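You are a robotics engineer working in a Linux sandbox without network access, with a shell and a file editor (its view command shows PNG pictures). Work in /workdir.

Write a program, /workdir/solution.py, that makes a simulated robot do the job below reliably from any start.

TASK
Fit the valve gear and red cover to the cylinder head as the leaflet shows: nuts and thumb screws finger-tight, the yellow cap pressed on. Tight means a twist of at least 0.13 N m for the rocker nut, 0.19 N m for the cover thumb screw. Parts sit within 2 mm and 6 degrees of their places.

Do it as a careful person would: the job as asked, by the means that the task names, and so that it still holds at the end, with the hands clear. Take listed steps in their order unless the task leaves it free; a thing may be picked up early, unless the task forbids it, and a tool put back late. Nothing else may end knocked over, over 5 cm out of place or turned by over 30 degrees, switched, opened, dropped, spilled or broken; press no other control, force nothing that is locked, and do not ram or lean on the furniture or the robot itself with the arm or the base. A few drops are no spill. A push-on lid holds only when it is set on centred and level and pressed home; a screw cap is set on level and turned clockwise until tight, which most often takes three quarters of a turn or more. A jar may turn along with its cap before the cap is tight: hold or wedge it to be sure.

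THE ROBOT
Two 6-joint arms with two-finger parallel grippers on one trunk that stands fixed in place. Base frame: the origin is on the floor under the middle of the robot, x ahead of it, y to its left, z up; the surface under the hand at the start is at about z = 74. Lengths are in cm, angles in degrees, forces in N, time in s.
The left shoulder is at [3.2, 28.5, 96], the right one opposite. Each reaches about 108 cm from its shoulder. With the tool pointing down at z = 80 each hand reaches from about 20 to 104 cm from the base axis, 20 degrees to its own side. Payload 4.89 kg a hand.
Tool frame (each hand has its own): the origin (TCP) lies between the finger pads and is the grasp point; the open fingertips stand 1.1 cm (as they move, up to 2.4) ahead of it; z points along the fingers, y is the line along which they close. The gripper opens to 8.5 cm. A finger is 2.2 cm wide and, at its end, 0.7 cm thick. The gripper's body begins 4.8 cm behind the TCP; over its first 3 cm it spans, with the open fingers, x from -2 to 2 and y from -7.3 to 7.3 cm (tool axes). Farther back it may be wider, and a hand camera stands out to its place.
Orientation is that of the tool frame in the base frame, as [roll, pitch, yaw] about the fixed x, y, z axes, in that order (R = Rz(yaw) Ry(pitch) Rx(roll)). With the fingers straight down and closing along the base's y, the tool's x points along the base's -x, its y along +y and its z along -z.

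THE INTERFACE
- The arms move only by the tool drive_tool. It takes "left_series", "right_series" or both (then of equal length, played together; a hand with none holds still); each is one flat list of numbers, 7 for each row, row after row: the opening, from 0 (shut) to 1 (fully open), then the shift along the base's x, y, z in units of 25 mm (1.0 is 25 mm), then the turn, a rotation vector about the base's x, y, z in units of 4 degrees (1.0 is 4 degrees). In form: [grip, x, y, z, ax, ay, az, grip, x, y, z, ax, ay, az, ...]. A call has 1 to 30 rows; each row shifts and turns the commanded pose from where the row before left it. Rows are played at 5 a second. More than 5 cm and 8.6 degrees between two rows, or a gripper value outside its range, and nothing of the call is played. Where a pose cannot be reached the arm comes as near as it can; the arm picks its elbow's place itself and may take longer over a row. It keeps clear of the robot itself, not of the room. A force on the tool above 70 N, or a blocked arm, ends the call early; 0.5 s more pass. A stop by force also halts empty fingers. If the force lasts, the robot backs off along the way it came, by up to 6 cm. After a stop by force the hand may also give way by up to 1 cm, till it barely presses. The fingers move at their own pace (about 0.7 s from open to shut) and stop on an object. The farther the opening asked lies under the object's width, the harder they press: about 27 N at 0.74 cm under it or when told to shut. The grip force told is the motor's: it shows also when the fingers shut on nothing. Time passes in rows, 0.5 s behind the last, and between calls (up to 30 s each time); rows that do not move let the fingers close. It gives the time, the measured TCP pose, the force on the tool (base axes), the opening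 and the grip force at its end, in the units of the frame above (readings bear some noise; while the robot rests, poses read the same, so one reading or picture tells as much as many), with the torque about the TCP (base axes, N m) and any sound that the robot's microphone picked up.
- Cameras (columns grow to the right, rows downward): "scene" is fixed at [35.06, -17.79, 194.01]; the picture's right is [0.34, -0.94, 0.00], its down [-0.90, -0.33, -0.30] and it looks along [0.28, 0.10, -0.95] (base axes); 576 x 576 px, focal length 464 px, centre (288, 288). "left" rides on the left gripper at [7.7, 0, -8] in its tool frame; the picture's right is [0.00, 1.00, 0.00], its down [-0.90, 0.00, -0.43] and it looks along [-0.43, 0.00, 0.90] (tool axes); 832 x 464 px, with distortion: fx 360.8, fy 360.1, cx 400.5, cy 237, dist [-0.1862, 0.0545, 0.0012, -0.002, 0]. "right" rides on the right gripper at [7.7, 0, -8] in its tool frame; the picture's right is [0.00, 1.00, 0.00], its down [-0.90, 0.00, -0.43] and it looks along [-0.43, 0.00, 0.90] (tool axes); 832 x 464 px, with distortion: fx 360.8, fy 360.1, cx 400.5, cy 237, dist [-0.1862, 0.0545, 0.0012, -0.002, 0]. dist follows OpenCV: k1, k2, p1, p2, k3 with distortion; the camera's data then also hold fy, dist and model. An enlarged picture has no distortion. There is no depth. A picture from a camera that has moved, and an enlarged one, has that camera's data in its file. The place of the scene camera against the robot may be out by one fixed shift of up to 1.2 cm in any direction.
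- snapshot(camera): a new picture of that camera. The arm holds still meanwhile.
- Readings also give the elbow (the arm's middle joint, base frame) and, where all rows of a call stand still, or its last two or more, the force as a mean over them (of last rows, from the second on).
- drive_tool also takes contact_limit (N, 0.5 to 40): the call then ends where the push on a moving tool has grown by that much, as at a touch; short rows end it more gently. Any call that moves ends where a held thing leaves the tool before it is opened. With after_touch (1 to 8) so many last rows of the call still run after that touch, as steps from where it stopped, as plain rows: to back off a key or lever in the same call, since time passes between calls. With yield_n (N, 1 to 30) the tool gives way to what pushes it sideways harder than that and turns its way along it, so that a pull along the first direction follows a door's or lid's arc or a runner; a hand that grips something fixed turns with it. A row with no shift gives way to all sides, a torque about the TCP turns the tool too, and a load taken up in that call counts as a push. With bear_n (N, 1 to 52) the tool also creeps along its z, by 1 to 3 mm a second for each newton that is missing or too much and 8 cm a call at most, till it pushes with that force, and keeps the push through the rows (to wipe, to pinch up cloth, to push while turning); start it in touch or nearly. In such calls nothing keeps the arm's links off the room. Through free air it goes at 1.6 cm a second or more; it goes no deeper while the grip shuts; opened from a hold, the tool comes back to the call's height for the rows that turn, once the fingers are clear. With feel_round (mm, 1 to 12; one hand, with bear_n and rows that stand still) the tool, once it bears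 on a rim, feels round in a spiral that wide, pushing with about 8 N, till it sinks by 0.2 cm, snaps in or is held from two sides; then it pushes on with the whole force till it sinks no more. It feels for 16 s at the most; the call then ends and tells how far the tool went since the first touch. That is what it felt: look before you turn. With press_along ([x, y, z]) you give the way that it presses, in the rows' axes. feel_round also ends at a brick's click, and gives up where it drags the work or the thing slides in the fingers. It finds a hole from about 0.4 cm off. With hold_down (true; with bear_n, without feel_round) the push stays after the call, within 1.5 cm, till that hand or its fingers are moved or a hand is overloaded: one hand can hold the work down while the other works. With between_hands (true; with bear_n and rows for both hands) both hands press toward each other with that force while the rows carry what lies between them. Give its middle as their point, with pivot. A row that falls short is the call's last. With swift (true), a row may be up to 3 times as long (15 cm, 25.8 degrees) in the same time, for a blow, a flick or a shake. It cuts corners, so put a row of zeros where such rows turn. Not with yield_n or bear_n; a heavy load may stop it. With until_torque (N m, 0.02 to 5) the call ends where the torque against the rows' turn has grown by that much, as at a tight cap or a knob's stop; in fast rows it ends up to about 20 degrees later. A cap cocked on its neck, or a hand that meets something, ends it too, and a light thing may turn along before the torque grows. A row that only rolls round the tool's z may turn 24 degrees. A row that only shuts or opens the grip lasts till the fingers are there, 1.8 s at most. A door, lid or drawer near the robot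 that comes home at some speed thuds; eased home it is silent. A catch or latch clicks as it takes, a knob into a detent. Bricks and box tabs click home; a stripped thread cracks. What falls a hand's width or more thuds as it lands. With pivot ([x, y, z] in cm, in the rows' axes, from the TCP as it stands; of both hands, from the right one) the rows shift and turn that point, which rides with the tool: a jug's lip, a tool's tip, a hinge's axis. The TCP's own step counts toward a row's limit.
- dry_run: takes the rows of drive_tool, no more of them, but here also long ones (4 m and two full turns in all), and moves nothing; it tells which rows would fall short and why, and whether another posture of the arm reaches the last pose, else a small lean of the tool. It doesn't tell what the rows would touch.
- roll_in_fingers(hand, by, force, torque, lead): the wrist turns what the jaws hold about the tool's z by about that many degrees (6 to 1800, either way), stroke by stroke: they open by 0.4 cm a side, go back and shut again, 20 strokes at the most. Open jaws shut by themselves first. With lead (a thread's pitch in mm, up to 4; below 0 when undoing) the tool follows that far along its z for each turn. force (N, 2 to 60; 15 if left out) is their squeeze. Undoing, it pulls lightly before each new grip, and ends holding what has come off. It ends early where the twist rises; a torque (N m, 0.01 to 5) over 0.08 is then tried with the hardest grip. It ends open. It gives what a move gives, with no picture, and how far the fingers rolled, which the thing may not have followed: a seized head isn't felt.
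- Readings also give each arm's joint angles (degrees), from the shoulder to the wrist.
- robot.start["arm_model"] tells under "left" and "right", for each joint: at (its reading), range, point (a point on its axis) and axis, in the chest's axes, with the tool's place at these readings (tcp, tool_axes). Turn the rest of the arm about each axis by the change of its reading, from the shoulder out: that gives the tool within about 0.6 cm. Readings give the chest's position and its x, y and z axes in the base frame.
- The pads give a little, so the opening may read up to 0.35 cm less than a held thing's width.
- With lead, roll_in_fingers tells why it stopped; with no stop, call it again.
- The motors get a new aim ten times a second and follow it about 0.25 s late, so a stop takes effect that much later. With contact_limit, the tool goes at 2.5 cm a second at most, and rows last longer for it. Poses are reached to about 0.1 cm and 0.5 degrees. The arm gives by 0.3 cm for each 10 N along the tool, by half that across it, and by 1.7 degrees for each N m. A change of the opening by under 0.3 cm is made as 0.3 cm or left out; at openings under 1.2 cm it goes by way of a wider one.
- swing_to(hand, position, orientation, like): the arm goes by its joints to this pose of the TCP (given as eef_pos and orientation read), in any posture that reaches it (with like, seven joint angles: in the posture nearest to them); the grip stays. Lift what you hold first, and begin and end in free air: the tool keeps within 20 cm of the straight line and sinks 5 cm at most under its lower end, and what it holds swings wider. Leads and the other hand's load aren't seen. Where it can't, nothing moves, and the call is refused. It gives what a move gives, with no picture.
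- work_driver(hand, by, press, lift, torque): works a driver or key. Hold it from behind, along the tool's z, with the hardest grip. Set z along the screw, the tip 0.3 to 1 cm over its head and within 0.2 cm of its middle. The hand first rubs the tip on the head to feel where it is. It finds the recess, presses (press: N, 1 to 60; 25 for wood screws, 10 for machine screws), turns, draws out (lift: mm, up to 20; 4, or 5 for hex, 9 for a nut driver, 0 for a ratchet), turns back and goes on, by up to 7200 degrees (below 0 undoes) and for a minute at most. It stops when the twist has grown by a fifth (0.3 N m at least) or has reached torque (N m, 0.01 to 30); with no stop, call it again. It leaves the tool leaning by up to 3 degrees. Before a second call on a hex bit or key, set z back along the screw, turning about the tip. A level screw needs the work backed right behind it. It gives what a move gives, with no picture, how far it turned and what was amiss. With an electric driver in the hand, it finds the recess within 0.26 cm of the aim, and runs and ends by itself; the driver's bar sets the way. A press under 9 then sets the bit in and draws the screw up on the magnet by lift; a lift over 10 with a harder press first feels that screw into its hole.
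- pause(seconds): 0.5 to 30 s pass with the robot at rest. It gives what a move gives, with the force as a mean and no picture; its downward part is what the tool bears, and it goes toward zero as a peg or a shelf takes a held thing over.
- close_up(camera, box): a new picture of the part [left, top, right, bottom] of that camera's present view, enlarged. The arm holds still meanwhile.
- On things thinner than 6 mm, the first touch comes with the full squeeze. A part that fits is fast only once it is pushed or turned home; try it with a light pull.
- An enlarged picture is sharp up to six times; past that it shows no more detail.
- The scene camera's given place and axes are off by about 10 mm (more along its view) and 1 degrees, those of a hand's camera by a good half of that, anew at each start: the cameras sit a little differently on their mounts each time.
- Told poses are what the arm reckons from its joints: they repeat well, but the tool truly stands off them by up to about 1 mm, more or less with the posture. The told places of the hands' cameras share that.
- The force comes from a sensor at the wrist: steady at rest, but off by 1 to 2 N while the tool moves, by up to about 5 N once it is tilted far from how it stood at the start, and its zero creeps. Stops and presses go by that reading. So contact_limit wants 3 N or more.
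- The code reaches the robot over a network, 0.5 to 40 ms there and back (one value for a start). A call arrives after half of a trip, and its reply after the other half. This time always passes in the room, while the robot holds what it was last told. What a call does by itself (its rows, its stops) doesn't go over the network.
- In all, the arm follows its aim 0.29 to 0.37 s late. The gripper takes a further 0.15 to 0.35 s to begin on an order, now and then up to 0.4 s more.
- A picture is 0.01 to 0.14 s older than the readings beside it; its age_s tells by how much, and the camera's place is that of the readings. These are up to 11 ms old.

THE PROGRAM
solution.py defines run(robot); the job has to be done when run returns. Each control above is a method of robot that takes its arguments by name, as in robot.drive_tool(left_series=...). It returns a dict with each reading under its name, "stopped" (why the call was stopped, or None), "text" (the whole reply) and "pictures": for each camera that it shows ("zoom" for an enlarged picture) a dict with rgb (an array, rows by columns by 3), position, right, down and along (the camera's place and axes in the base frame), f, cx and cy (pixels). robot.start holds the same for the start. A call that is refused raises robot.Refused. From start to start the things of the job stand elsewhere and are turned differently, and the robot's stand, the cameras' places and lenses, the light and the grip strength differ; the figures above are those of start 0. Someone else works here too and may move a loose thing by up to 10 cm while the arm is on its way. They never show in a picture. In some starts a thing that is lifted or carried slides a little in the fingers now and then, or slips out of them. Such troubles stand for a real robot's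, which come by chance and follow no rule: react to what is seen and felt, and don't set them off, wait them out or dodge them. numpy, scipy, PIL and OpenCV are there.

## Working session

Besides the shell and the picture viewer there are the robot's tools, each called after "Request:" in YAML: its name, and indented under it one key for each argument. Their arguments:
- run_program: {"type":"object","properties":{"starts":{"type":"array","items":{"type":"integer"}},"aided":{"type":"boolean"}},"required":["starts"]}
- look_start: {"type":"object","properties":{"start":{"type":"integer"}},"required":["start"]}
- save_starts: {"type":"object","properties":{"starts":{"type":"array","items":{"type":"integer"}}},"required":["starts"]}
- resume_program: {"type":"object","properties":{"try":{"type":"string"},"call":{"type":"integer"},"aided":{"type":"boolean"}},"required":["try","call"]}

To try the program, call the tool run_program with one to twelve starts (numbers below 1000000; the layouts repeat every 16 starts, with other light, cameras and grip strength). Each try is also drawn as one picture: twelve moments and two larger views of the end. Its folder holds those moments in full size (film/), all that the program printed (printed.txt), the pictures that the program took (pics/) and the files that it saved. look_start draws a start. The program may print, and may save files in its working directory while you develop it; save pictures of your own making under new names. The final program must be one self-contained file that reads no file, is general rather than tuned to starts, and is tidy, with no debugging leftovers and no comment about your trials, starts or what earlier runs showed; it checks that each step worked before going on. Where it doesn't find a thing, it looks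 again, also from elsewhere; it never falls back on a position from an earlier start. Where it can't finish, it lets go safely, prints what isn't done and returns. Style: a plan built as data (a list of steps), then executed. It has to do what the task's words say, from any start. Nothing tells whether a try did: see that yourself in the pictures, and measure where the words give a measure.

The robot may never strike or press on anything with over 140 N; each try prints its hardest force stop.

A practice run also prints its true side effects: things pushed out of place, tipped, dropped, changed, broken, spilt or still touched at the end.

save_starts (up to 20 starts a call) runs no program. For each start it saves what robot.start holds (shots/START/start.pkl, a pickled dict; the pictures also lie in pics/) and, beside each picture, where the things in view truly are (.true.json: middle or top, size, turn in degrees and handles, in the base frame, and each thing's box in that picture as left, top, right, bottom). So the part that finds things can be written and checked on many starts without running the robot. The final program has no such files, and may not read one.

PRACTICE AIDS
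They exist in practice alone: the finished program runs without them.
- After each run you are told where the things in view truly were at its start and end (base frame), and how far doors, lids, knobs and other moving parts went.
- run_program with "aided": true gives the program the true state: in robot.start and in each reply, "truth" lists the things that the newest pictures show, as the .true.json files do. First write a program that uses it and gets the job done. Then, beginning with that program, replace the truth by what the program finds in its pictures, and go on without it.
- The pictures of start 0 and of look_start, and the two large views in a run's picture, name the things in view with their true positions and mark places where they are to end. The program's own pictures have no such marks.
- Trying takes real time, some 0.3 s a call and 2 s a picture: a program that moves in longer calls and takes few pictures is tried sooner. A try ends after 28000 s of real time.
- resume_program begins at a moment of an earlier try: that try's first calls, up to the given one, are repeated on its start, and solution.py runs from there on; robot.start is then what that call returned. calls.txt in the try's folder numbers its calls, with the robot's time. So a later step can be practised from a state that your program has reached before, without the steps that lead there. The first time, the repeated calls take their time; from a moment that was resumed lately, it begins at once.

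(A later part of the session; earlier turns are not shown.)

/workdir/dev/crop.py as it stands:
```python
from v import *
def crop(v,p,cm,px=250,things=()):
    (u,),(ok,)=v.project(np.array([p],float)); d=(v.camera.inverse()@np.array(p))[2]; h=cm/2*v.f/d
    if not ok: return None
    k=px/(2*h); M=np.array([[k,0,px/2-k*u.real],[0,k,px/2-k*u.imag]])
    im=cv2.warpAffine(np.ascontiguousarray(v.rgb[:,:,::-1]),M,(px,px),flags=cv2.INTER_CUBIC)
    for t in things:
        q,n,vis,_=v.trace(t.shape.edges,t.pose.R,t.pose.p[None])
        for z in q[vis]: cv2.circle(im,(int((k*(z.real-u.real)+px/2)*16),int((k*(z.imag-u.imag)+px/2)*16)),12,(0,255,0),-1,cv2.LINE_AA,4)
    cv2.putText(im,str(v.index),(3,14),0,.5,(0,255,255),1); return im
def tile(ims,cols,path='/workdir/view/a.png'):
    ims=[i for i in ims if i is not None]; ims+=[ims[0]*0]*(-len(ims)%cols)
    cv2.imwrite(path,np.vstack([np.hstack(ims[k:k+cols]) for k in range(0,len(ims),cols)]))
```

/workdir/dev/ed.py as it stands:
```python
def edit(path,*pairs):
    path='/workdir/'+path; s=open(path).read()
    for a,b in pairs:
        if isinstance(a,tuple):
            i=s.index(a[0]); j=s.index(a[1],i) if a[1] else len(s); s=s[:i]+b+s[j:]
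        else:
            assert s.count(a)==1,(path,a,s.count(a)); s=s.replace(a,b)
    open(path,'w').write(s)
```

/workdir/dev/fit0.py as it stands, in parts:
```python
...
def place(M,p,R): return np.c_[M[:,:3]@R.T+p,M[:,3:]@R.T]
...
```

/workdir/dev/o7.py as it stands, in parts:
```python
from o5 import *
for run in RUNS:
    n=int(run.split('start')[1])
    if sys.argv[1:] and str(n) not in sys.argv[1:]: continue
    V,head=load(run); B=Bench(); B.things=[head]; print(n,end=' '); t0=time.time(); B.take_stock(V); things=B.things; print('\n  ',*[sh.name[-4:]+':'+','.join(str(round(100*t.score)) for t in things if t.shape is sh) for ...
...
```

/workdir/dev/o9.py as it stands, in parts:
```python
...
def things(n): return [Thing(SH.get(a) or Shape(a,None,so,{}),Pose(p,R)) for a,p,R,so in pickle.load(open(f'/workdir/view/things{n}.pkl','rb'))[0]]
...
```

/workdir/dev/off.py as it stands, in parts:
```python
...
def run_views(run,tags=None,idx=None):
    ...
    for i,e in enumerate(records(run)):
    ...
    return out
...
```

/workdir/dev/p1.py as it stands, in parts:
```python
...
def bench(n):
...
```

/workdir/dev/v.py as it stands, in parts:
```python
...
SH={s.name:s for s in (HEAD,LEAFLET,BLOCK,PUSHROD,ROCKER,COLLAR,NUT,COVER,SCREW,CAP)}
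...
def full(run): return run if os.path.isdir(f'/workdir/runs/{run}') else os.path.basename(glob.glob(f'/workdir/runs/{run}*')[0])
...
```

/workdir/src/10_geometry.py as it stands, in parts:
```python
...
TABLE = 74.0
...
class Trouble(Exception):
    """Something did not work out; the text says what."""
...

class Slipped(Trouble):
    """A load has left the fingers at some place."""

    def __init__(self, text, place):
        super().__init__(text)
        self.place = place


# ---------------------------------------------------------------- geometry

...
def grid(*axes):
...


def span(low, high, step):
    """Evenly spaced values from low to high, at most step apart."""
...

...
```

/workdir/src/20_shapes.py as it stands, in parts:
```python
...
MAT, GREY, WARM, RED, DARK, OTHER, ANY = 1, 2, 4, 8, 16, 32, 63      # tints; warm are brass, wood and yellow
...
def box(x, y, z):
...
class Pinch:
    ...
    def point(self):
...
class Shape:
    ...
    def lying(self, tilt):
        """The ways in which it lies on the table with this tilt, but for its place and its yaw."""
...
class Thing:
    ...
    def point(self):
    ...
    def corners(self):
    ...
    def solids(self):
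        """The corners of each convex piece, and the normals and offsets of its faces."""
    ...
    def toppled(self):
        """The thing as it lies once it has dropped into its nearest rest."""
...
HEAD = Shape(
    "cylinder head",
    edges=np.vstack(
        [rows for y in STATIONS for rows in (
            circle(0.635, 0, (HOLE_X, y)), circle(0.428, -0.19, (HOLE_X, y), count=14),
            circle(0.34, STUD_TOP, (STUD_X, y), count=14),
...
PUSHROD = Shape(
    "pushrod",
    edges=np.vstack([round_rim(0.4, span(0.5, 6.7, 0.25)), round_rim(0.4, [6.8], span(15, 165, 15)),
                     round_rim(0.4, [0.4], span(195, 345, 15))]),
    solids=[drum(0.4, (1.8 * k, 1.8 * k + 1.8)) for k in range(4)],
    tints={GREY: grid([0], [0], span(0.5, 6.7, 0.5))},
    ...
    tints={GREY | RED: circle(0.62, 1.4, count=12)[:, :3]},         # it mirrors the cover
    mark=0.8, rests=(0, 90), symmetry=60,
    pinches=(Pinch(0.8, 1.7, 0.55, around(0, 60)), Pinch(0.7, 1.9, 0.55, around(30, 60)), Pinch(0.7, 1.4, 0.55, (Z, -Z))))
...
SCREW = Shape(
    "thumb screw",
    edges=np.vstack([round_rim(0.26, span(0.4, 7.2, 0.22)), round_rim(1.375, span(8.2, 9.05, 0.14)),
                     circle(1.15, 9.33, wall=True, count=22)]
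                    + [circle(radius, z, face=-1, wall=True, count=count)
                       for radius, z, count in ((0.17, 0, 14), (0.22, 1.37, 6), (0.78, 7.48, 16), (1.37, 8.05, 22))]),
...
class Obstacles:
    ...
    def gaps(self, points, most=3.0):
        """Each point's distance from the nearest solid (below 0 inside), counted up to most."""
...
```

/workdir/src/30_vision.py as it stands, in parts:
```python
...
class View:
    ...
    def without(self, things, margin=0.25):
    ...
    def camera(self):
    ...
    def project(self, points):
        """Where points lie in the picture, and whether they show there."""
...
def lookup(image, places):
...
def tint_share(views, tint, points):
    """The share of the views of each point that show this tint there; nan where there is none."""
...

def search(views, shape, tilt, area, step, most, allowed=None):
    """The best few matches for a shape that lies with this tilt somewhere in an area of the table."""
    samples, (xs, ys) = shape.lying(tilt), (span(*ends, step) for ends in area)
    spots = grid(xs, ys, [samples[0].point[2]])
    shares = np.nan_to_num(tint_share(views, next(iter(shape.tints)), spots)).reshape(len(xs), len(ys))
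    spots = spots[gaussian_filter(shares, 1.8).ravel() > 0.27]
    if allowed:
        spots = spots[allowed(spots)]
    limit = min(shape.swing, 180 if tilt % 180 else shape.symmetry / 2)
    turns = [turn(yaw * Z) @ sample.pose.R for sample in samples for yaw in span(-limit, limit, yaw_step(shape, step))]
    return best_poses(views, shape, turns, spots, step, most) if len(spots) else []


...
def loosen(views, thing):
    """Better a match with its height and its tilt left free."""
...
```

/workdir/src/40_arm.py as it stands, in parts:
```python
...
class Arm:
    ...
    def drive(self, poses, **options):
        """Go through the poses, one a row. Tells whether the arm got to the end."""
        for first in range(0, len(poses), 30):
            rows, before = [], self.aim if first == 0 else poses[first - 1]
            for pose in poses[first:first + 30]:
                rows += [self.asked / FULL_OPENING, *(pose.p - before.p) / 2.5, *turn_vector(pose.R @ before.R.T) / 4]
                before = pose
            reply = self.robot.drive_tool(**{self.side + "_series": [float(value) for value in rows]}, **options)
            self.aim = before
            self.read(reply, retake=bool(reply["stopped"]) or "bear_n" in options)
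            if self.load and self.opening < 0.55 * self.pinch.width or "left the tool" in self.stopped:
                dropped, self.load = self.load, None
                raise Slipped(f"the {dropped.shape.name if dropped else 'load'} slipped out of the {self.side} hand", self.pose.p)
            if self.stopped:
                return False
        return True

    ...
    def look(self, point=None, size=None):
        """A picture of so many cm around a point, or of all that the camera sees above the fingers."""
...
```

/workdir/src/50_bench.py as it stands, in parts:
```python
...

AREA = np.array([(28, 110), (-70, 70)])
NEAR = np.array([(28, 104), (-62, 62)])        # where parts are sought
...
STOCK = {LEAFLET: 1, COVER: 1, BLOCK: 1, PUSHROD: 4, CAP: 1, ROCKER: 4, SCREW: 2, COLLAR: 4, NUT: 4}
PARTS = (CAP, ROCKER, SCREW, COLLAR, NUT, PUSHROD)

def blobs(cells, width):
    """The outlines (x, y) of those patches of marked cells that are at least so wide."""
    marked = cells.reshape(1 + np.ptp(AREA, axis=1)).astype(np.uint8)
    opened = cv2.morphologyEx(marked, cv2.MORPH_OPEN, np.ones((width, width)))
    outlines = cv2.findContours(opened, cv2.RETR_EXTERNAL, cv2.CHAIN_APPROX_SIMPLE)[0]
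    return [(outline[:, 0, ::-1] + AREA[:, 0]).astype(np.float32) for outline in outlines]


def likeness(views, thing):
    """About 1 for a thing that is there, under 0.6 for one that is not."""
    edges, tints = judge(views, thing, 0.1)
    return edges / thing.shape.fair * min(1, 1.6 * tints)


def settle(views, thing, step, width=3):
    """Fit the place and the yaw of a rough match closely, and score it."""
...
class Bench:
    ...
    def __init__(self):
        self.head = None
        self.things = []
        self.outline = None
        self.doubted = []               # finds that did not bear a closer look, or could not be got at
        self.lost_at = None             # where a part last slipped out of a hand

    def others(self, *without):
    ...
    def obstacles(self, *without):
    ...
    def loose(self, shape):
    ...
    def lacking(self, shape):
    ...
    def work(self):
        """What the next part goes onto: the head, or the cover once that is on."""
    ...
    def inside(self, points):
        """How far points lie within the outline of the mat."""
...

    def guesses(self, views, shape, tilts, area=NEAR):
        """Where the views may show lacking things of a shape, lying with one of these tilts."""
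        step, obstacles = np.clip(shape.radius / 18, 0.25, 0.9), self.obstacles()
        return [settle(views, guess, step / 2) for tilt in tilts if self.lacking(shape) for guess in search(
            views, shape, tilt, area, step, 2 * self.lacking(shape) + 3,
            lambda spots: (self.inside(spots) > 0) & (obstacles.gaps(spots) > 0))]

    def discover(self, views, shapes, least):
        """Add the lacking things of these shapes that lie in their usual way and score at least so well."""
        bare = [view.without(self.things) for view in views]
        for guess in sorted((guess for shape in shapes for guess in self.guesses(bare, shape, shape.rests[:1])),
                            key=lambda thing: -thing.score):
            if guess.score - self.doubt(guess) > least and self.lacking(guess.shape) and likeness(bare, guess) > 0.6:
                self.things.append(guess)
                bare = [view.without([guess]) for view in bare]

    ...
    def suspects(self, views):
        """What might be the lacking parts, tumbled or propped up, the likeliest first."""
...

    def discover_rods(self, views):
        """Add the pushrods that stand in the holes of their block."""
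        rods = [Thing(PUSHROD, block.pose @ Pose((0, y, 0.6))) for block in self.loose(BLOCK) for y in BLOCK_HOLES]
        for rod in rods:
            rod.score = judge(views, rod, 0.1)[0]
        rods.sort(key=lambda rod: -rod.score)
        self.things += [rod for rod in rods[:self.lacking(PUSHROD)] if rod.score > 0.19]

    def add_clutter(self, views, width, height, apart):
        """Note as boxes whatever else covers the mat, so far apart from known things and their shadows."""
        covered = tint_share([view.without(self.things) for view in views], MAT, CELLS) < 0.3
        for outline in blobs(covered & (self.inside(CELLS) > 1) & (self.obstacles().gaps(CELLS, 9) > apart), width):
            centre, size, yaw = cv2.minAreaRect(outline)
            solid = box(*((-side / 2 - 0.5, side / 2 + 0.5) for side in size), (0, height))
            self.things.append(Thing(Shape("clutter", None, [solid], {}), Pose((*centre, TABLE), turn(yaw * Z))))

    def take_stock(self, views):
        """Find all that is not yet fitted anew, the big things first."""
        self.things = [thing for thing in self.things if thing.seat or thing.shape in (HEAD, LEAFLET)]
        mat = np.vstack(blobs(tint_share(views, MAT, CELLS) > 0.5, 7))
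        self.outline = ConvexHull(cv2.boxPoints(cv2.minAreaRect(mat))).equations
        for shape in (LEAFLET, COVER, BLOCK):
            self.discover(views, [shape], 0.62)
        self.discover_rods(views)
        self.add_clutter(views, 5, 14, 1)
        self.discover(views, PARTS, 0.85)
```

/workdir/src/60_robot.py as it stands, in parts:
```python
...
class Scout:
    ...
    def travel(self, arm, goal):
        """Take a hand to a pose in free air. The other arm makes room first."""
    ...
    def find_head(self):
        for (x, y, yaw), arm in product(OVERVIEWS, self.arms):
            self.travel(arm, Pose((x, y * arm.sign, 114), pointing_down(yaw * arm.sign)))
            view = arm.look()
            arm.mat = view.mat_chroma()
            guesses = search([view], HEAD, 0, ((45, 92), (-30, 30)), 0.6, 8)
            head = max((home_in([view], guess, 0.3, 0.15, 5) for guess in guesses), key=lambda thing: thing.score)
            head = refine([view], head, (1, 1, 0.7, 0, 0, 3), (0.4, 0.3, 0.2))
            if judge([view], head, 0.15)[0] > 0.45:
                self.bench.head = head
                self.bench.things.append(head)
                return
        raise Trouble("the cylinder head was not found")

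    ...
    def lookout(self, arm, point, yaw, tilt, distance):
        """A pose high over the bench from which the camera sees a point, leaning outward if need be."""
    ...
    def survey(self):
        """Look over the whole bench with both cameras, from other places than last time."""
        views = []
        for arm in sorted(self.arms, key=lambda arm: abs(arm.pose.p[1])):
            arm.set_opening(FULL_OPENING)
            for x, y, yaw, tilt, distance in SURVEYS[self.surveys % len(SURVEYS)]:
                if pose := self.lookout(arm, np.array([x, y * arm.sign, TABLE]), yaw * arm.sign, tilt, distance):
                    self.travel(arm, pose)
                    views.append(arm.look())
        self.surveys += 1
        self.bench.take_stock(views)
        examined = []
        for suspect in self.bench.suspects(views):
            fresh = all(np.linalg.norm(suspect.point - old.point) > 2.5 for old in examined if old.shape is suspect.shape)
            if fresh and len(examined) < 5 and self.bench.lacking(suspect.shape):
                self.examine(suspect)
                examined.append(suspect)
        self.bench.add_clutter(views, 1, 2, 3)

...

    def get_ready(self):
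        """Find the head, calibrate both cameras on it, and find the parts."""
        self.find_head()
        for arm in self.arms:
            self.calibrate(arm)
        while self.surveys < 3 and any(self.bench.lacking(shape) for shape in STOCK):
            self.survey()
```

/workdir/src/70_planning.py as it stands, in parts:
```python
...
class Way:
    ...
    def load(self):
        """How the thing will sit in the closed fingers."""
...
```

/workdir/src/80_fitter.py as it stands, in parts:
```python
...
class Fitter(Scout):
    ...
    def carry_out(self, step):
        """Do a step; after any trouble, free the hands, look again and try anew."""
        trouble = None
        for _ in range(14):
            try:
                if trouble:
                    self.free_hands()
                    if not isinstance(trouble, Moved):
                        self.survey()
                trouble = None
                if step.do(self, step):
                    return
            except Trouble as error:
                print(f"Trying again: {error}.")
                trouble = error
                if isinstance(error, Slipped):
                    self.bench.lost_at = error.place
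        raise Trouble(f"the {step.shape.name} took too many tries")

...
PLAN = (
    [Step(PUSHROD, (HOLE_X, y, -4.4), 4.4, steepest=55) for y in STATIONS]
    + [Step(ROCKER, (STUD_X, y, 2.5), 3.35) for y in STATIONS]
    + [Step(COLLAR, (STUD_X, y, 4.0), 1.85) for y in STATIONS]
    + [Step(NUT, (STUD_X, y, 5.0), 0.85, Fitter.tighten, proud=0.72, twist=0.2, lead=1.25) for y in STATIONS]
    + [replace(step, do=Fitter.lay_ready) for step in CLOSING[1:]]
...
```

```bash
cd /workdir/dev; cat o5.py o6.py | head -40; export OMP_NUM_THREADS=1 OPENBLAS_NUM_THREADS=1; (timeout 500 python o7.py 0 1 2 3 > /tmp/a1.txt 2>&1 &); timeout 500 python o7.py 4 5 6 7 > /tmp/a2.txt 2>&1; sleep 5; cat /tmp/a1.txt /tmp/a2.txt
```

```text
from off import *
CELL=.25; XS,YS=span(28,112,CELL),span(-68,68,CELL); CELLS=grid(XS,YS)
def load(run):
    V=run_views(run,['survey']); p,R=pickle.load(open(f'/workdir/runs/{run}/head.pkl','rb'))
    return V,Thing(HEAD,Pose(p,R))
RUNS=sorted([os.path.basename(os.path.dirname(f)) for f in glob.glob('/workdir/runs/01[4-7]*/head.pkl')],key=lambda r:int(r.split('start')[1]))
def ortho(V,h=.6):
    P=np.c_[CELLS,np.full(len(CELLS),TABLE+h)]; best=np.full(len(P),1e9); im=np.zeros((len(P),3),np.uint8)
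    for v in V:
        u,s=v.project(P); d=np.linalg.norm(P[:,:2]-v.camera.p[:2],axis=1); k=s&(d<best); best[k]=d[k]; im[k]=lookup(v.rgb,u[k])[:,::-1]
    return im.reshape(len(XS),len(YS),3)[::-1,::-1].copy()
if __name__=='__main__':
    sheet([cv2.putText(ortho(load(r)[0]),r[9:],(5,20),0,.7,(0,255,255),2) for r in RUNS],'/workdir/view/a.png',3)
from o5 import *
def crops(run,pt,size=7,n=5,tags=('survey','cal'),things=()):
    V=run_views(run,tags); out=[]
    for v in V:
        u,s=v.project(np.array([pt],float))
        if s[0]:
            d=(v.camera.inverse()@np.array(pt,float))[2]; r=int(size*v.f/d); k=150/r
            im=show(v,things,k); c=u[0]*k
            M=np.float32([[1,0,150-c.real],[0,1,150-c.imag]]); out.append(cv2.putText(cv2.warpAffine(im,M,(300,300)),str(v.index),(5,20),0,.7,(0,255,255),2))
    return (out[::max(1,len(out)//n)]+[np.zeros((300,300,3),np.uint8)]*n)[:n]
if __name__=='__main__':
    sheet(crops('015_start8',(59.5,-1,78))+crops('014_start3',(39.5,19,75))+crops('015_start9',(75,-3,75))+crops('014_start10',(64,3,75)),'/workdir/view/a.png',5)
0 
   flet:117 over:109 lock:107 hrod:37,37,34,30 cap:116 cker:104,103,101,94 crew:103,101 llar:111,108,105,104 nut:89,86,85,85 38s err 0.17
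1 
   flet:113 over:109 lock:102 hrod:38,37,35,33 cap:113 cker:102,100,100 crew:97,96 llar:101,101,97,97 nut: 36s err (np.float64(20.58), 'rocker arm', [94.1, 26.1, 74.7])
2 
   flet:120 over:109 lock:105 hrod:37,36,32,31 cap:116 cker:96,90,87 crew:96,89 llar:109,107,107,105 nut:90,87 40s err (np.float64(7.89), 'rocker nut', [55.6, 0.1, 74.7])
4 
   flet:113 over:110 lock:107 hrod:49,48,43,39 cap:114 cker:107,106,100,99 crew:100 llar:110,108,107,104 nut:94,87 41s err (np.float64(9.82), 'rocker nut', [54.4, -19.7, 74.7])
5 
   flet:113 over:105 lock:94 hrod:41,40,37,36 cap:105 cker:107,105,90,88 crew:99 llar:113,109,95 nut:90,90 39s err (np.float64(18.52), 'rocker nut', [45.7, -22.7, 74.7])
7 
   flet:118 over:111 lock:110 hrod:41,41,38,31 cap:116 cker:107,100,99,89 crew:105,88 llar:108,108,107,101 nut:101,98,86 43s err (np.float64(8.86), 'rocker nut', [63.2, -26.0, 74.7])
```

```bash
cd /workdir/dev; cat > st.py <<'E'
# load a saved state offline
from v import *
import io
class _Dummy:
    def __setstate__(s,st): s.__dict__.update(st if isinstance(st,dict) else {})
def state(run,k,robot=None):
    class U(pickle.Unpickler):
        def persistent_load(s,i):
            if i=='robot': return robot
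            if isinstance(i,int): return PLAN[i]
            if isinstance(i,tuple): return globals()[i[1]] if len(i)==3 else SH[i[0]].pinches[i[1]]
            return SH[i]
    return U(open(f'/workdir/runs/{run}/state_{k:02d}.pkl','rb')).load()[0]
E
cat > q.py <<'E'
from st import *
for n in sys.argv[1:]:
    run=f'023_start{n}'; f=state(run,0); B=f.bench; B.lost_at=None
    V=run_views(run,['survey'])[:12]
    known=[t for t in B.things if t.shape in PARTS and t.shape is not PUSHROD]
    B.things=[t for t in B.things if t not in known]
    bare=[v.without(B.things) for v in V]; print(n,end=' ')
    for sh in PARTS[:-1]:
        G=B.guesses(bare,sh,sh.rests[:1])
        good=[max([g.score for g in G if np.linalg.norm(g.point-t.point)<.5] or [0]) for t in known if t.shape is sh]
        bad=max([(round(g.score,2),min(known,key=lambda t:np.linalg.norm(g.point-t.point)).shape.name[-4:] if min(np.linalg.norm(g.point-t.point) for t in known)<4 else '-') for g in G if all(np.linalg.norm(g.point-t.point)>.5 for t in known if t.shape is sh)] or [(0,'')])
        print(sh.name[-4:],','.join(str(round(100*s)) for s in sorted(good)),'|%d%s'%(100*bad[0],bad[1]),end='  ')
    print(flush=True)
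E
export OMP_NUM_THREADS=1 OPENBLAS_NUM_THREADS=1; (timeout 560 python q.py 49 50 51 52 53 54 > /tmp/a1.txt 2>&1 &); timeout 560 python q.py 55 56 59 60 61 62 > /tmp/a2.txt 2>&1; sleep 15; cat /tmp/a1.txt /tmp/a2.txt
```

```text
49 cap 114 |0  cker 90,104,104,107 |75-  crew 98,100 |43-  llar 106,108,109,109 |46-  nut 85,89,91,91 |67cker  
50 cap 114 |0  cker 88,91,93,94 |78-  crew 92,99 |93-  llar 101,103,104,108 |34-  nut 72,76,83,86 |59cker  
51 cap 117 |0  cker 85,96,101,104 |62-  crew 53,95 |48-  llar 105,106,109,110 |74nut  nut 85,87,96,97 |60cker  
52 cap 115 |0  cker 102,103,108,109 |61-  crew 75,103 |56-  llar 106,107,109,111 |60cker  nut 84,86,88,95 |67cker  
53 cap 115 |0  cker 101,107,108,110 |70-  crew 100,104 |48-  llar 108,110,110,115 |72cker  nut 80,89,90,92 |90llar  
54 cap 114 |68cap  cker 101,103,107,109 |45cker  crew 92,105 |45-  llar 107,109,111,111 |56cker  nut 84,88,89,97 |67cker  
55 cap 116 |0  cker 94,101,101,106 |69-  crew 94,100 |46-  llar 103,109,110,110 |68nut  nut 84,87,98,99 |67llar  
56 cap 115 |0  cker 102,104,104,106 |69-  crew 116 |65-  llar 102,107,111,112 |45cker  nut 85,86,89,92 |67cker  
59 cap 112 |0  cker 95,103,104,105 |78-  crew 91,108 |72-  llar 102,107,110,111 |55-  nut 86,87,88,90 |63cker  
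60 cap 112 |0  cker 98,102,103,112 |80-  crew 109,110 |68-  llar 106,107,107,109 |56cker  nut 90,91,95,96 |66cker  
61 cap 116 |0  cker 95,103,104,105 |71-  crew 0,104 |56-  llar 102,108,109,110 |31cker  nut 82,83,85,90 |67cker  
62 cap 111 |66cap  cker 95,99,100,103 |67-  crew 107,107 |67-  llar 107,110,110,111 |45-  nut 84,86,92,95 |61cker  
```

```bash
cd /workdir/dev; python - <<'E'
from ed import edit
edit('src/20_shapes.py',("mark=0.8, rests=(0, 90), symmetry=60,","mark=0.8, rests=(0, 90), symmetry=60, fair=0.72,"))
E
cat > q.py <<'E'
from st import *
from crop import *
run='023_start50'; f=state(run,0); B=f.bench; B.lost_at=None
V=run_views(run,['survey'])[:12]
known=[t for t in B.things if t.shape in PARTS and t.shape is not PUSHROD]
B.things=[t for t in B.things if t not in known]
bare=[v.without(B.things) for v in V]
G=B.guesses(bare,SCREW,SCREW.rests[:1]); print([(g.point,round(g.score,2)) for g in G],[t.point for t in known if t.shape is SCREW])
g=max((g for g in G if all(np.linalg.norm(g.point-t.point)>.5 for t in known if t.shape is SCREW)),key=lambda g:g.score)
tile([crop(v,g.middle,16,300,[g]) for v in V],4)
E
export OMP_NUM_THREADS=1 OPENBLAS_NUM_THREADS=1; python q.py
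```

```text
[(array([49.06,  6.87, 75.47]), np.float64(0.92)), (array([69.98, 16.14, 75.47]), np.float64(0.93)), (array([71.58, 20.9 , 75.47]), np.float64(0.99)), (array([ 67.83, -12.63,  75.47]), np.float64(0.35)), (array([67.62, 15.74, 75.47]), np.float64(0.21)), (array([63.82, 16.42, 75.47]), np.float64(0.5)), (array([ 65.88, -12.33,  75.47]), np.float64(0.16))] [array([71.59, 20.91, 75.44]), array([49.05,  6.87, 75.47])]
```

View /workdir/view/a.png

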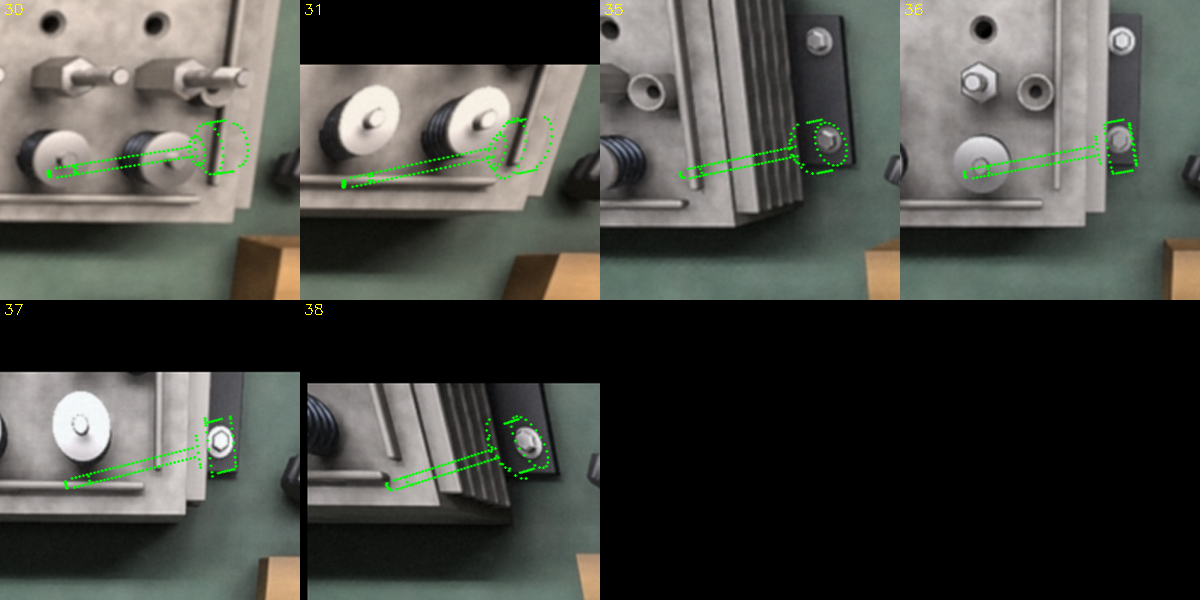

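```bash
cd /workdir/dev; python - <<'E'
from ed import edit
edit('src/50_bench.py',(("        return [settle(views, guess, step / 2) for tilt","    def discover(self"),
'''        rough = [guess for tilt in tilts if self.lacking(shape) for guess in search(
            views, shape, tilt, area, step, 2 * self.lacking(shape) + 3,
            lambda spots: (self.inside(spots) > 0) & (obstacles.gaps(spots) > 0))]
        return [settle(views, guess, step / 2) for guess in rough if obstacles.gaps(guess.corners).min() > -1]

'''))
E
for n in 49 53 59 51 56; do echo $n; grep -o '\[[0-9]* c[0-9]* v[0-9]*\]\|(survey[^)]*)' ../runs/023_start$n/printed.txt | tr '\n' ' ' | cut -c1-900; echo; done
```

```text
49
(survey c131 v39 lacks ) [0 c131 v39] [1 c154 v46] [2 c178 v53] [3 c202 v60] [4 c225 v67] [5 c246 v73] [6 c266 v79] [7 c286 v85] [8 c312 v91] [9 c335 v97] [10 c357 v103] [11 c377 v109] [12 c399 v115] [13 c423 v121] [14 c446 v127] [15 c471 v133] (survey c538 v152 lacks nut) (survey c577 v164 lacks nut) (survey c631 v180 lacks nut) (survey c668 v192 lacks nut) (survey c722 v208 lacks nut) (survey c759 v220 lacks nut) (survey c814 v236 lacks nut) (survey c852 v248 lacks nut) (survey c906 v264 lacks nut) 

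53
(survey c130 v40 lacks ) [0 c130 v40] [1 c157 v47] [2 c183 v54] [3 c209 v61] [4 c233 v68] [5 c259 v74] [6 c292 v82] [7 c316 v88] [8 c339 v94] [9 c362 v100] [10 c383 v106] [11 c402 v112] [12 c428 v118] [13 c455 v124] (survey c528 v143 lacks nut) [14 c550 v149] [15 c573 v155] (survey c609 v167 lacks nut) (survey c665 v183 lacks nut) (survey c701 v195 lacks nut) (survey c761 v211 lacks nut) (survey c798 v223 lacks nut) (survey c854 v239 lacks nut) (survey c889 v251 lacks nut) (survey c943 v267 lacks nut) (survey c979 v279 lacks nut) 

59
(survey c125 v38 lacks ) [0 c125 v38] [1 c150 v45] [2 c176 v52] [3 c199 v59] [4 c223 v66] [5 c245 v72] [6 c268 v78] (survey c337 v97 lacks rocker thumb screw) [7 c392 v108] (survey c432 v120 lacks rocker thumb screw) (survey c486 v136 lacks rocker thumb screw) (survey c528 v148 lacks rocker) (survey c588 v164 lacks rocker) (survey c626 v176 lacks rocker) (survey c682 v192 lacks rocker thumb screw) (survey c718 v204 lacks rocker) (survey c773 v220 lacks rocker) (survey c807 v232 lacks rocker) 

51
(survey c130 v40 lacks ) [0 c130 v40] [1 c156 v47] [2 c181 v54] [3 c208 v61] [4 c234 v68] [5 c261 v74] [6 c283 v80] [7 c312 v86] [8 c359 v96] [9 c378 v102] [10 c403 v108] [11 c422 v114] [12 c441 v120] [13 c467 v126] [14 c491 v132] [15 c515 v138] [16 c541 v144] [17 c541 v144] [18 c541 v144] [19 c564 v150] (survey c624 v166 lacks thumb screw) [20 c661 v173] (survey c695 v185 lacks ) (survey c748 v201 lacks thumb screw) (survey c783 v213 lacks thumb screw) (survey c838 v229 lacks thumb screw) (survey c876 v241 lacks thumb screw) (survey c931 v257 lacks thumb screw) (survey c967 v269 lacks thumb screw) (survey c1021 v285 lacks thumb screw) (survey c1055 v297 lacks ) 

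56
(survey c129 v39 lacks thumb screw) (survey c180 v55 lacks thumb screw) [0 c180 v55] [1 c207 v62] [2 c231 v69] [3 c259 v76] [4 c284 v83] [5 c307 v89] [6 c330 v95] [7 c351 v101] [8 c373 v107] [9 c396 v113] [10 c419 v119] [11 c440 v125] (survey c484 v139 lacks thumb screw) [12 c508 v145] [13 c539 v151] [14 c561 v157] [15 c585 v163] [16 c607 v169] (survey c664 v185 lacks thumb screw) (survey c698 v197 lacks ) [17 c698 v197] [18 c698 v197] [19 c720 v203] [20 c764 v210] (survey c820 v226 lacks ) [21 c887 v237] 
```

```bash
cd /workdir/dev; cat > q.py <<'E'
from st import *
from crop import *
CASES={'49':(15,(136,164),(42,-26.7)),'53':(13,(127,143),(66.2,-2.9)),'53b':(15,(155,167),(66.2,-2.9)),'59':(6,(81,97),(56,9.9)),'59b':(7,(108,120),(56,9.9)),'51':(0,(28,40),(38,19)),'56':(0,(27,39),(59.5,-1))}
for c in sys.argv[1:]:
    k,(a,b),at=CASES[c]; run='023_start'+c[:2]; f=state(run,k); B=f.bench; B.lost_at=None
    V=[v for v in run_views(run,idx=range(a,b)) if v.tag.endswith('survey')][:16]
    t0=time.time(); B.take_stock(V); t1=time.time(); S=B.suspects(V)
    print(c,len(V),'lacks',[s.name for s in STOCK for _ in range(B.lacking(s))],'near',[(t.shape.name,t.point,round(t.score,2)) for t in B.things if np.linalg.norm(t.point[:2]-at)<6 and t.shape in PARTS],'%.0fs %.0fs'%(t1-t0,time.time()-t1))
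    for s in S[:6]: print('    ',s.shape.name,s.point,'tilt %.0f score %.2f'%(s.tilt,s.score))
    sys.stdout.flush()
E
export OMP_NUM_THREADS=1 OPENBLAS_NUM_THREADS=1; (timeout 560 python q.py 49 53 53b 56 > /tmp/a1.txt 2>&1 &); timeout 560 python q.py 59 59b 51 > /tmp/a2.txt 2>&1; sleep 15; cat /tmp/a1.txt /tmp/a2.txt
```

```text
49 16 lacks ['nut'] near [] 17s 4s
     nut [ 52.49 -62.4   74.85] tilt 90 score 0.85
     nut [ 47.82 -62.42  74.85] tilt 90 score 0.83
     nut [ 47.56 -60.55  74.85] tilt 90 score 0.75
     nut [ 49.19 -62.44  74.85] tilt 90 score 0.67
     nut [ 52.73 -59.73  74.85] tilt 90 score 0.57
     nut [ 41.89 -26.68  74.8 ] tilt 0 score 0.47
53 16 lacks ['nut'] near [] 18s 3s
     nut [ 42.61 -61.94  74.85] tilt 90 score 1.02
     nut [ 43.28 -61.84  74.85] tilt 90 score 0.95
     nut [ 43.09 -60.63  74.85] tilt 90 score 0.87
     nut [ 43.07 -60.32  74.85] tilt 90 score 0.86
     nut [ 47.32 -62.13  74.85] tilt 90 score 0.85
     nut [ 42.76 -62.23  74.8 ] tilt 0 score 0.55
53b 12 lacks ['nut'] near [] 16s 2s
     nut [ 42.86 -61.62  74.85] tilt 90 score 0.98
     nut [ 42.86 -61.63  74.85] tilt 90 score 0.98
     nut [ 44.89 -61.87  74.85] tilt 90 score 0.95
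     nut [ 42.86 -61.18  74.85] tilt 90 score 0.86
     nut [ 65.54 -16.71  74.85] tilt 90 score 0.83
     nut [66.02 -2.75 74.8 ] tilt 0 score 0.58
56 12 lacks ['thumb screw'] near [] 28s 24s
     thumb screw [ 64.72 -16.76  75.5 ] tilt 104 score 0.88
     thumb screw [85.71  9.05 78.44] tilt 61 score 0.75
     thumb screw [85.15  3.79 82.43] tilt 16 score 0.70
     thumb screw [ 81.66 -54.01  78.44] tilt 61 score 0.70
     thumb screw [86.35 -9.9  79.55] tilt 52 score 0.70
     thumb screw [ 87.13 -16.19  79.55] tilt 52 score 0.69
59 16 lacks ['rocker', 'thumb screw', 'thumb screw'] near [] 41s 98s
     thumb screw [87.97 -3.05 75.47] tilt 82 score 0.81
     thumb screw [ 91.53 -16.03  81.99] tilt 25 score 0.71
     thumb screw [92.22  5.8  80.53] tilt 43 score 0.69
     rocker [94.57 -9.97 74.85] tilt 0 score 0.69
     thumb screw [93.    7.87 80.53] tilt 43 score 0.67
     thumb screw [92.12 -6.19 79.55] tilt 52 score 0.67
59b 12 lacks ['rocker', 'thumb screw'] near [] 23s 42s
     thumb screw [ 68.69 -16.73  75.5 ] tilt 104 score 0.80
     thumb screw [92.45  8.03 81.35] tilt 34 score 0.79
     thumb screw [91.73 -9.85 81.35] tilt 34 score 0.75
     thumb screw [91.44 -9.91 81.99] tilt 25 score 0.75
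     rocker [55.9   9.23 74.65] tilt 180 score 0.73
     thumb screw [ 91.65 -12.49  81.35] tilt 34 score 0.72
51 12 lacks ['rocker', 'thumb screw'] near [] 20s 41s
     thumb screw [ 60.34 -16.67  75.5 ] tilt 104 score 0.89
     rocker [40.1  17.07 74.85] tilt 0 score 0.85
     rocker [ 75.76 -19.57  75.15] tilt 90 score 0.83
     rocker [ 76.42 -16.58  75.15] tilt 90 score 0.83
     thumb screw [ 80.32 -53.48  79.55] tilt 52 score 0.82
     rocker [ 76.17 -17.58  75.15] tilt 90 score 0.81
```

```bash
cd /workdir/dev; cat > cases.py <<'E'
from st import *
from crop import *
CASES={'49':(15,(136,164),(42,-26.7)),'53':(13,(127,143),(66.2,-2.9)),'53b':(15,(155,167),(66.2,-2.9)),'59':(6,(81,97),(56,9.9)),'59b':(7,(108,120),(56,9.9)),'51':(0,(28,40),(38,19)),'56':(0,(27,39),(59.5,-1)),'61':(0,(26,42),(0,0))}
def case(c):
    k,(a,b),at=CASES[c]; run='023_start'+c[:2]; f=state(run,k); B=f.bench; B.lost_at=None
    V=[v for v in run_views(run,idx=range(a,b)) if v.tag.endswith('survey')][:16]
    B.take_stock(V); return B,V,at
def ortho(V,h=.6,cell=.2):
    XS,YS=span(28,108,cell),span(-70,70,cell); P=grid(XS,YS,[TABLE+h]); best=np.full(len(P),1e9); im=np.zeros((len(P),3),np.uint8)
    for v in V:
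        u,s=v.project(P); d=np.linalg.norm(P[:,:2]-v.camera.p[:2],axis=1); k=s&(d<best); best[k]=d[k]; im[k]=lookup(v.rgb,u[k])[:,::-1]
    sh=tint_share(V,MAT,P); m=np.where(np.isnan(sh)[:,None],[90,0,0],np.nan_to_num(sh)[:,None]*[255,255,255]).astype(np.uint8)
    return [a.reshape(len(XS),len(YS),3)[::-1,::-1].copy() for a in (im,m)]
E
cat > q.py <<'E'
from cases import *
ims=[]
for c in sys.argv[1:]:
    B,V,at=case(c); ims+=ortho([v.without(B.things) for v in V]); print(c,[(t.shape.name,t.pose.p) for t in B.things if not t.shape.pinches])
tile(ims,2)
E
export OMP_NUM_THREADS=1 OPENBLAS_NUM_THREADS=1; python q.py 53 59b 56
```

```text
53 [('cylinder head', array([56.95, -8.02, 79.77])), ('leaflet', array([82.53, -8.72, 74.  ])), ('pushrod block', array([67.95, 20.95, 74.  ])), ('clutter', array([ 77.5, -65. ,  74. ]))]
59b [('cylinder head', array([71.98, -3.08, 79.77])), ('leaflet', array([94.06, -2.53, 74.  ])), ('pushrod block', array([85.5, 25.3, 74. ])), ('clutter', array([ 94. , -62.5,  74. ]))]
56 [('cylinder head', array([67.01, -3.02, 79.77])), ('leaflet', array([86.69, -2.95, 74.  ])), ('pushrod block', array([76.76, 24.87, 74.  ])), ('clutter', array([ 88.5, -62.5,  74. ]))]
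```

View /workdir/view/a.png

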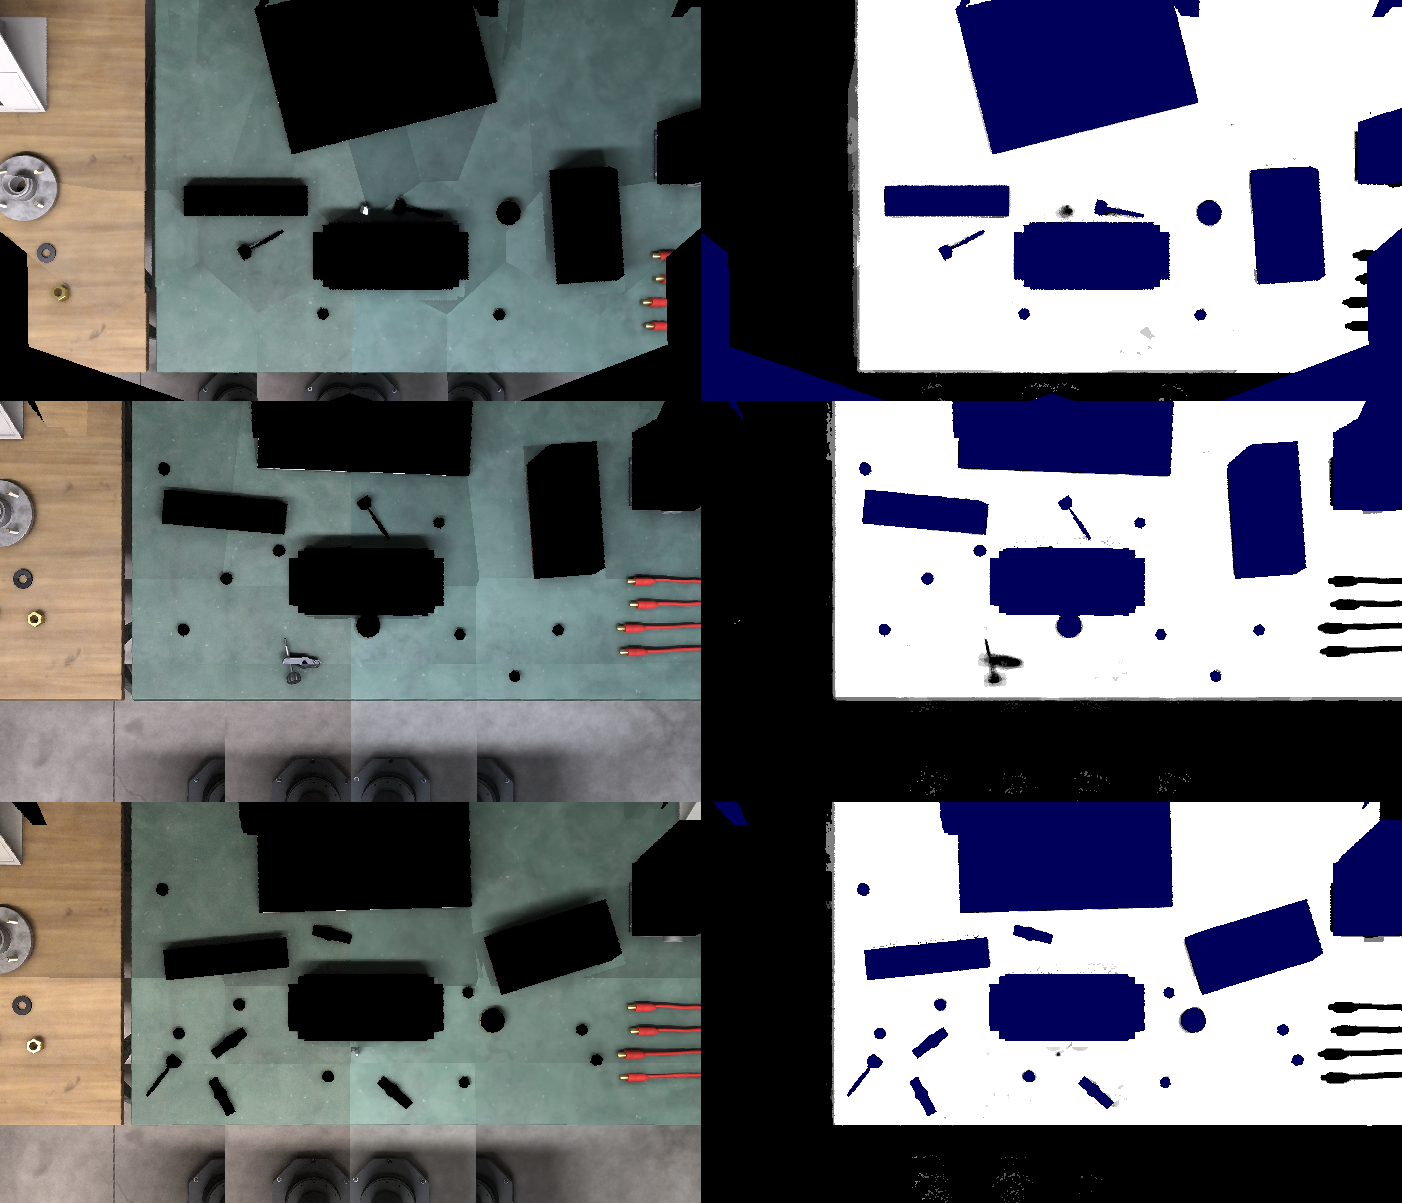

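```bash
cd /workdir/dev; python - <<'E'
from ed import edit
edit('src/10_geometry.py',(("class Slipped(Trouble):","# ---------------------------------------------------------------- geometry"),''))
edit('src/40_arm.py',('''raise Slipped(f"the {dropped.shape.name if dropped else 'load'} slipped out of the {self.side} hand", self.pose.p)''',
'''raise Trouble(f"the {dropped.shape.name if dropped else 'load'} slipped out of the {self.side} hand")'''))
edit('src/80_fitter.py',('''                if isinstance(error, Slipped):
                    self.bench.lost_at = error.place
''',''))
edit('src/30_vision.py',(("def search(views","    shares = np.nan_to_num"),
'''def search(views, shape, tilt, area, step, most, allowed=None):
    """The best few matches for a shape that lies with this tilt somewhere in a level area, given by its corners."""
    samples, (xs, ys) = shape.lying(tilt), (span(column.min(), column.max(), step) for column in area.T[:2])
    spots = grid(xs, ys, [samples[0].point[2] - TABLE + area[0, 2]])
'''))
edit('src/50_bench.py',
(("AREA = np.array","STOCK = "),
'''CELL = 0.25
ROWS, COLUMNS = span(28, 110, CELL), span(-70, 70, CELL)
CELLS = grid(ROWS, COLUMNS, [TABLE])
NEAR = box((28, 104), (-62, 62), [TABLE])       # where parts are sought
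'''),
(("def blobs(","def likeness"),
'''def patches(marked, width):
    """The cells of each patch of marked cells that is at least so wide, the largest patch first."""
    image = marked.reshape(len(ROWS), len(COLUMNS)).astype(np.uint8)
    count, labels = cv2.connectedComponents(cv2.morphologyEx(image, cv2.MORPH_OPEN, np.ones([round(width / CELL)] * 2)))
    return sorted((CELLS[labels.ravel() == label] for label in range(1, count)), key=len, reverse=True)


def enclosing(cells):
    """The centre, the size and the yaw of the smallest rectangle round some cells."""
    return cv2.minAreaRect(cells[:, :2].astype(np.float32))


def overhang(shape):
    """How far a shape's mark may lie from the patch of the mat that it covers."""
    return shape.radius if shape.leans else 1.5


'''),
("        self.lost_at = None             # where a part last slipped out of a hand\n",""),
(("    def guesses(self","    def discover_rods"),
'''    def guesses(self, views, shape, tilts, area):
        """Where the views may show lacking things of a shape, lying in an area with one of these tilts."""
        step, obstacles = np.clip(shape.radius / 18, 0.25, 0.9), self.obstacles()
        rough = [guess for tilt in tilts if self.lacking(shape) for guess in search(
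            views, shape, tilt, area, step, 2 * self.lacking(shape) + 2,
            lambda spots: (self.inside(spots) > 0) & (obstacles.gaps(spots) > 0))]
        return [settle(views, guess, step / 2) for guess in rough if obstacles.gaps(guess.corners).min() > -1]

    def admit(self, views, finds, least):
        """Add the finds that score at least so well, the best first, but none that a better one accounts for."""
        for find in sorted(finds, key=lambda thing: -thing.score):
            double = any(np.linalg.norm(old.point - find.point) < 0.85 * pinch.width
                         for old in self.loose(find.shape) for pinch in find.shape.pinches[:1])
            if find.score > least and self.lacking(find.shape) and not double and likeness(views, find) > 0.6:
                self.things.append(find)
                views = [view.without([find]) for view in views]

    def discover(self, views, shapes, least):
        """Add the lacking things of these shapes that lie on the table in their usual way."""
        bare = [view.without(self.things) for view in views]
        self.admit(bare, [guess for shape in shapes for guess in self.guesses(bare, shape, shape.rests[:1], NEAR)
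                          if not any(old.shape is shape and np.linalg.norm(old.point - guess.point) < 2 for old in self.doubted)], least)

    def hiding_places(self, views):
        """Where lacking parts may lie: the patches of the mat that something unknown covers, and the top of the work."""
        bare = [view.without(self.things) for view in views]
        covered = (tint_share(bare, MAT, CELLS + 0.5 * Z) < 0.55) & (self.inside(CELLS) > 0.5)
        unknown = [patch for patch in patches(covered, 0.5) if np.mean(tint_share(bare, RED, patch + 0.5 * Z) > 0.5) < 0.25]
        top = self.work.shape.solids[0][:, 2].max()
        return unknown[:5] + [self.work.pose @ box((-5, 5), (side, 11 * side), [top]) for side in (-1, 1)]

    def recognise(self, views, place):
        """Add the lacking parts that close views of a place show, however they lie."""
        bare, finds = [view.without(self.things, 0.1) for view in views], []
        for shape in PARTS:
            area = np.vstack([place + side * overhang(shape) * (X + Y) for side in (-1, 1)])
            guesses = self.guesses(bare, shape, (*shape.rests, *shape.leans), area)
            for guess in sorted(guesses, key=lambda thing: -thing.score)[:5]:
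                find = loosen(bare, guess)
                find = replace(find, score=likeness(bare, find)) if find.propped else settle(bare, find.toppled(), 0)
                gap = self.obstacles().gaps(find.corners).min()
                finds += [find] * (gap > -0.6 and find.corners[:, 2].min() > TABLE - 0.4)
        self.admit(bare, finds, 0.7)

'''),
('''        for outline in blobs(covered & (self.inside(CELLS) > 1) & (self.obstacles().gaps(CELLS, 9) > apart), width):
            centre, size, yaw = cv2.minAreaRect(outline)
''','''        for patch in patches(covered & (self.inside(CELLS) > 1) & (self.obstacles().gaps(CELLS, 9) > apart), width):
            centre, size, yaw = enclosing(patch)
'''),
('''        mat = np.vstack(blobs(tint_share(views, MAT, CELLS) > 0.5, 7))
        self.outline = ConvexHull(cv2.boxPoints(cv2.minAreaRect(mat))).equations
''','''        mat = np.vstack(patches(tint_share(views, MAT, CELLS) > 0.5, 7))
        self.outline = ConvexHull(cv2.boxPoints(enclosing(mat))).equations
'''),
("        self.doubted = []               # finds that did not bear a closer look, or could not be got at","        self.doubted = []               # finds that may not lie as they seemed to from afar"))
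edit('src/60_robot.py',
("search([view], HEAD, 0, ((45, 92), (-30, 30)), 0.6, 8)","search([view], HEAD, 0, box((45, 92), (-30, 30), [TABLE]), 0.6, 8)"),
(("        examined = []","    def get_ready"),
'''        for place in self.bench.hiding_places(views):
            if lacking := [shape for shape in PARTS if self.bench.lacking(shape)]:
                self.examine(place, max(map(overhang, lacking)))
        self.bench.add_clutter(views, 0.75, 2, 3)

    def examine(self, place, margin):
        """Look closely at a place from all sides, for parts that have tumbled or lean on something."""
        point, size = (place.min(0) + place.max(0)) / 2 + Z, np.ptp(place, axis=0).max() + 2 * margin + 2
        arm, views = max(self.arms, key=lambda arm: arm.sign * point[1]), []
        for yaw in (110, 20, -70, -160):
            if pose := self.lookout(arm, point, yaw * arm.sign, 10, 32):
                self.travel(arm, pose)
                views.append(arm.look(point, size))
        if views:
            self.bench.recognise(views, place)

'''))
E
cat > q.py <<'E'
from cases import *
for c in sys.argv[1:]:
    t0=time.time(); B,V,at=case(c); t1=time.time(); H=B.hiding_places(V)[:-2]
    print(c,len(V),'lacks',[s.name for s in STOCK for _ in range(B.lacking(s))],[(p.mean(0)[:2].round(1),len(p)) for p in H],'%.0fs %.0fs'%(t1-t0,time.time()-t1))
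    for v in V: v.close=True
    for p in H:
        if not any(B.lacking(s) for s in PARTS): break
        n=len(B.things); t0=time.time(); W=[v for v in V if v.project(p.mean(0)[None]+Z)[1][0]][:6]; B.recognise(W,p)
        print('    ',len(W),[(s.shape.name,s.point,'tilt %.0f score %.2f'%(s.tilt,s.score)) for s in B.things[n:]],'%.0fs'%(time.time()-t0),flush=True)
E
export OMP_NUM_THREADS=1 OPENBLAS_NUM_THREADS=1; (timeout 560 python q.py 49 53 53b 56 > /tmp/a1.txt 2>&1 &); timeout 560 python q.py 59 59b 51 61 > /tmp/a2.txt 2>&1; sleep 15; cat /tmp/a1.txt /tmp/a2.txt
```

```text
49 16 lacks ['nut'] [(array([ 42.2, -26.3]), 36), (array([ 75. , -68.1]), 24), (array([ 52.2, -43.9]), 12), (array([ 61.9, -38.4]), 4)] 17s 1s
Traceback (most recent call last):
  File "/workdir/dev/q.py", line 8, in <module>
    n=len(B.things); t0=time.time(); W=[v for v in V if v.project(p.mean(0)[None]+Z)[1][0]][:6]; B.recognise(W,p)
                                                                                                 ~~~~~~~~~~~^^^^^
  File "<string>", line 1053, in recognise
TypeError: can't multiply sequence by non-int of type 'numpy.bool'
59 16 lacks ['rocker', 'thumb screw', 'thumb screw'] [(array([55.6, 10.6]), 410), (array([86.3, -4.1]), 162), (array([ 86.4, -63.5]), 52)] 37s 1s
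Traceback (most recent call last):
  File "/workdir/dev/q.py", line 8, in <module>
    n=len(B.things); t0=time.time(); W=[v for v in V if v.project(p.mean(0)[None]+Z)[1][0]][:6]; B.recognise(W,p)
                                                                                                 ~~~~~~~~~~~^^^^^
  File "<string>", line 1053, in recognise
TypeError: can't multiply sequence by non-int of type 'numpy.bool'
```

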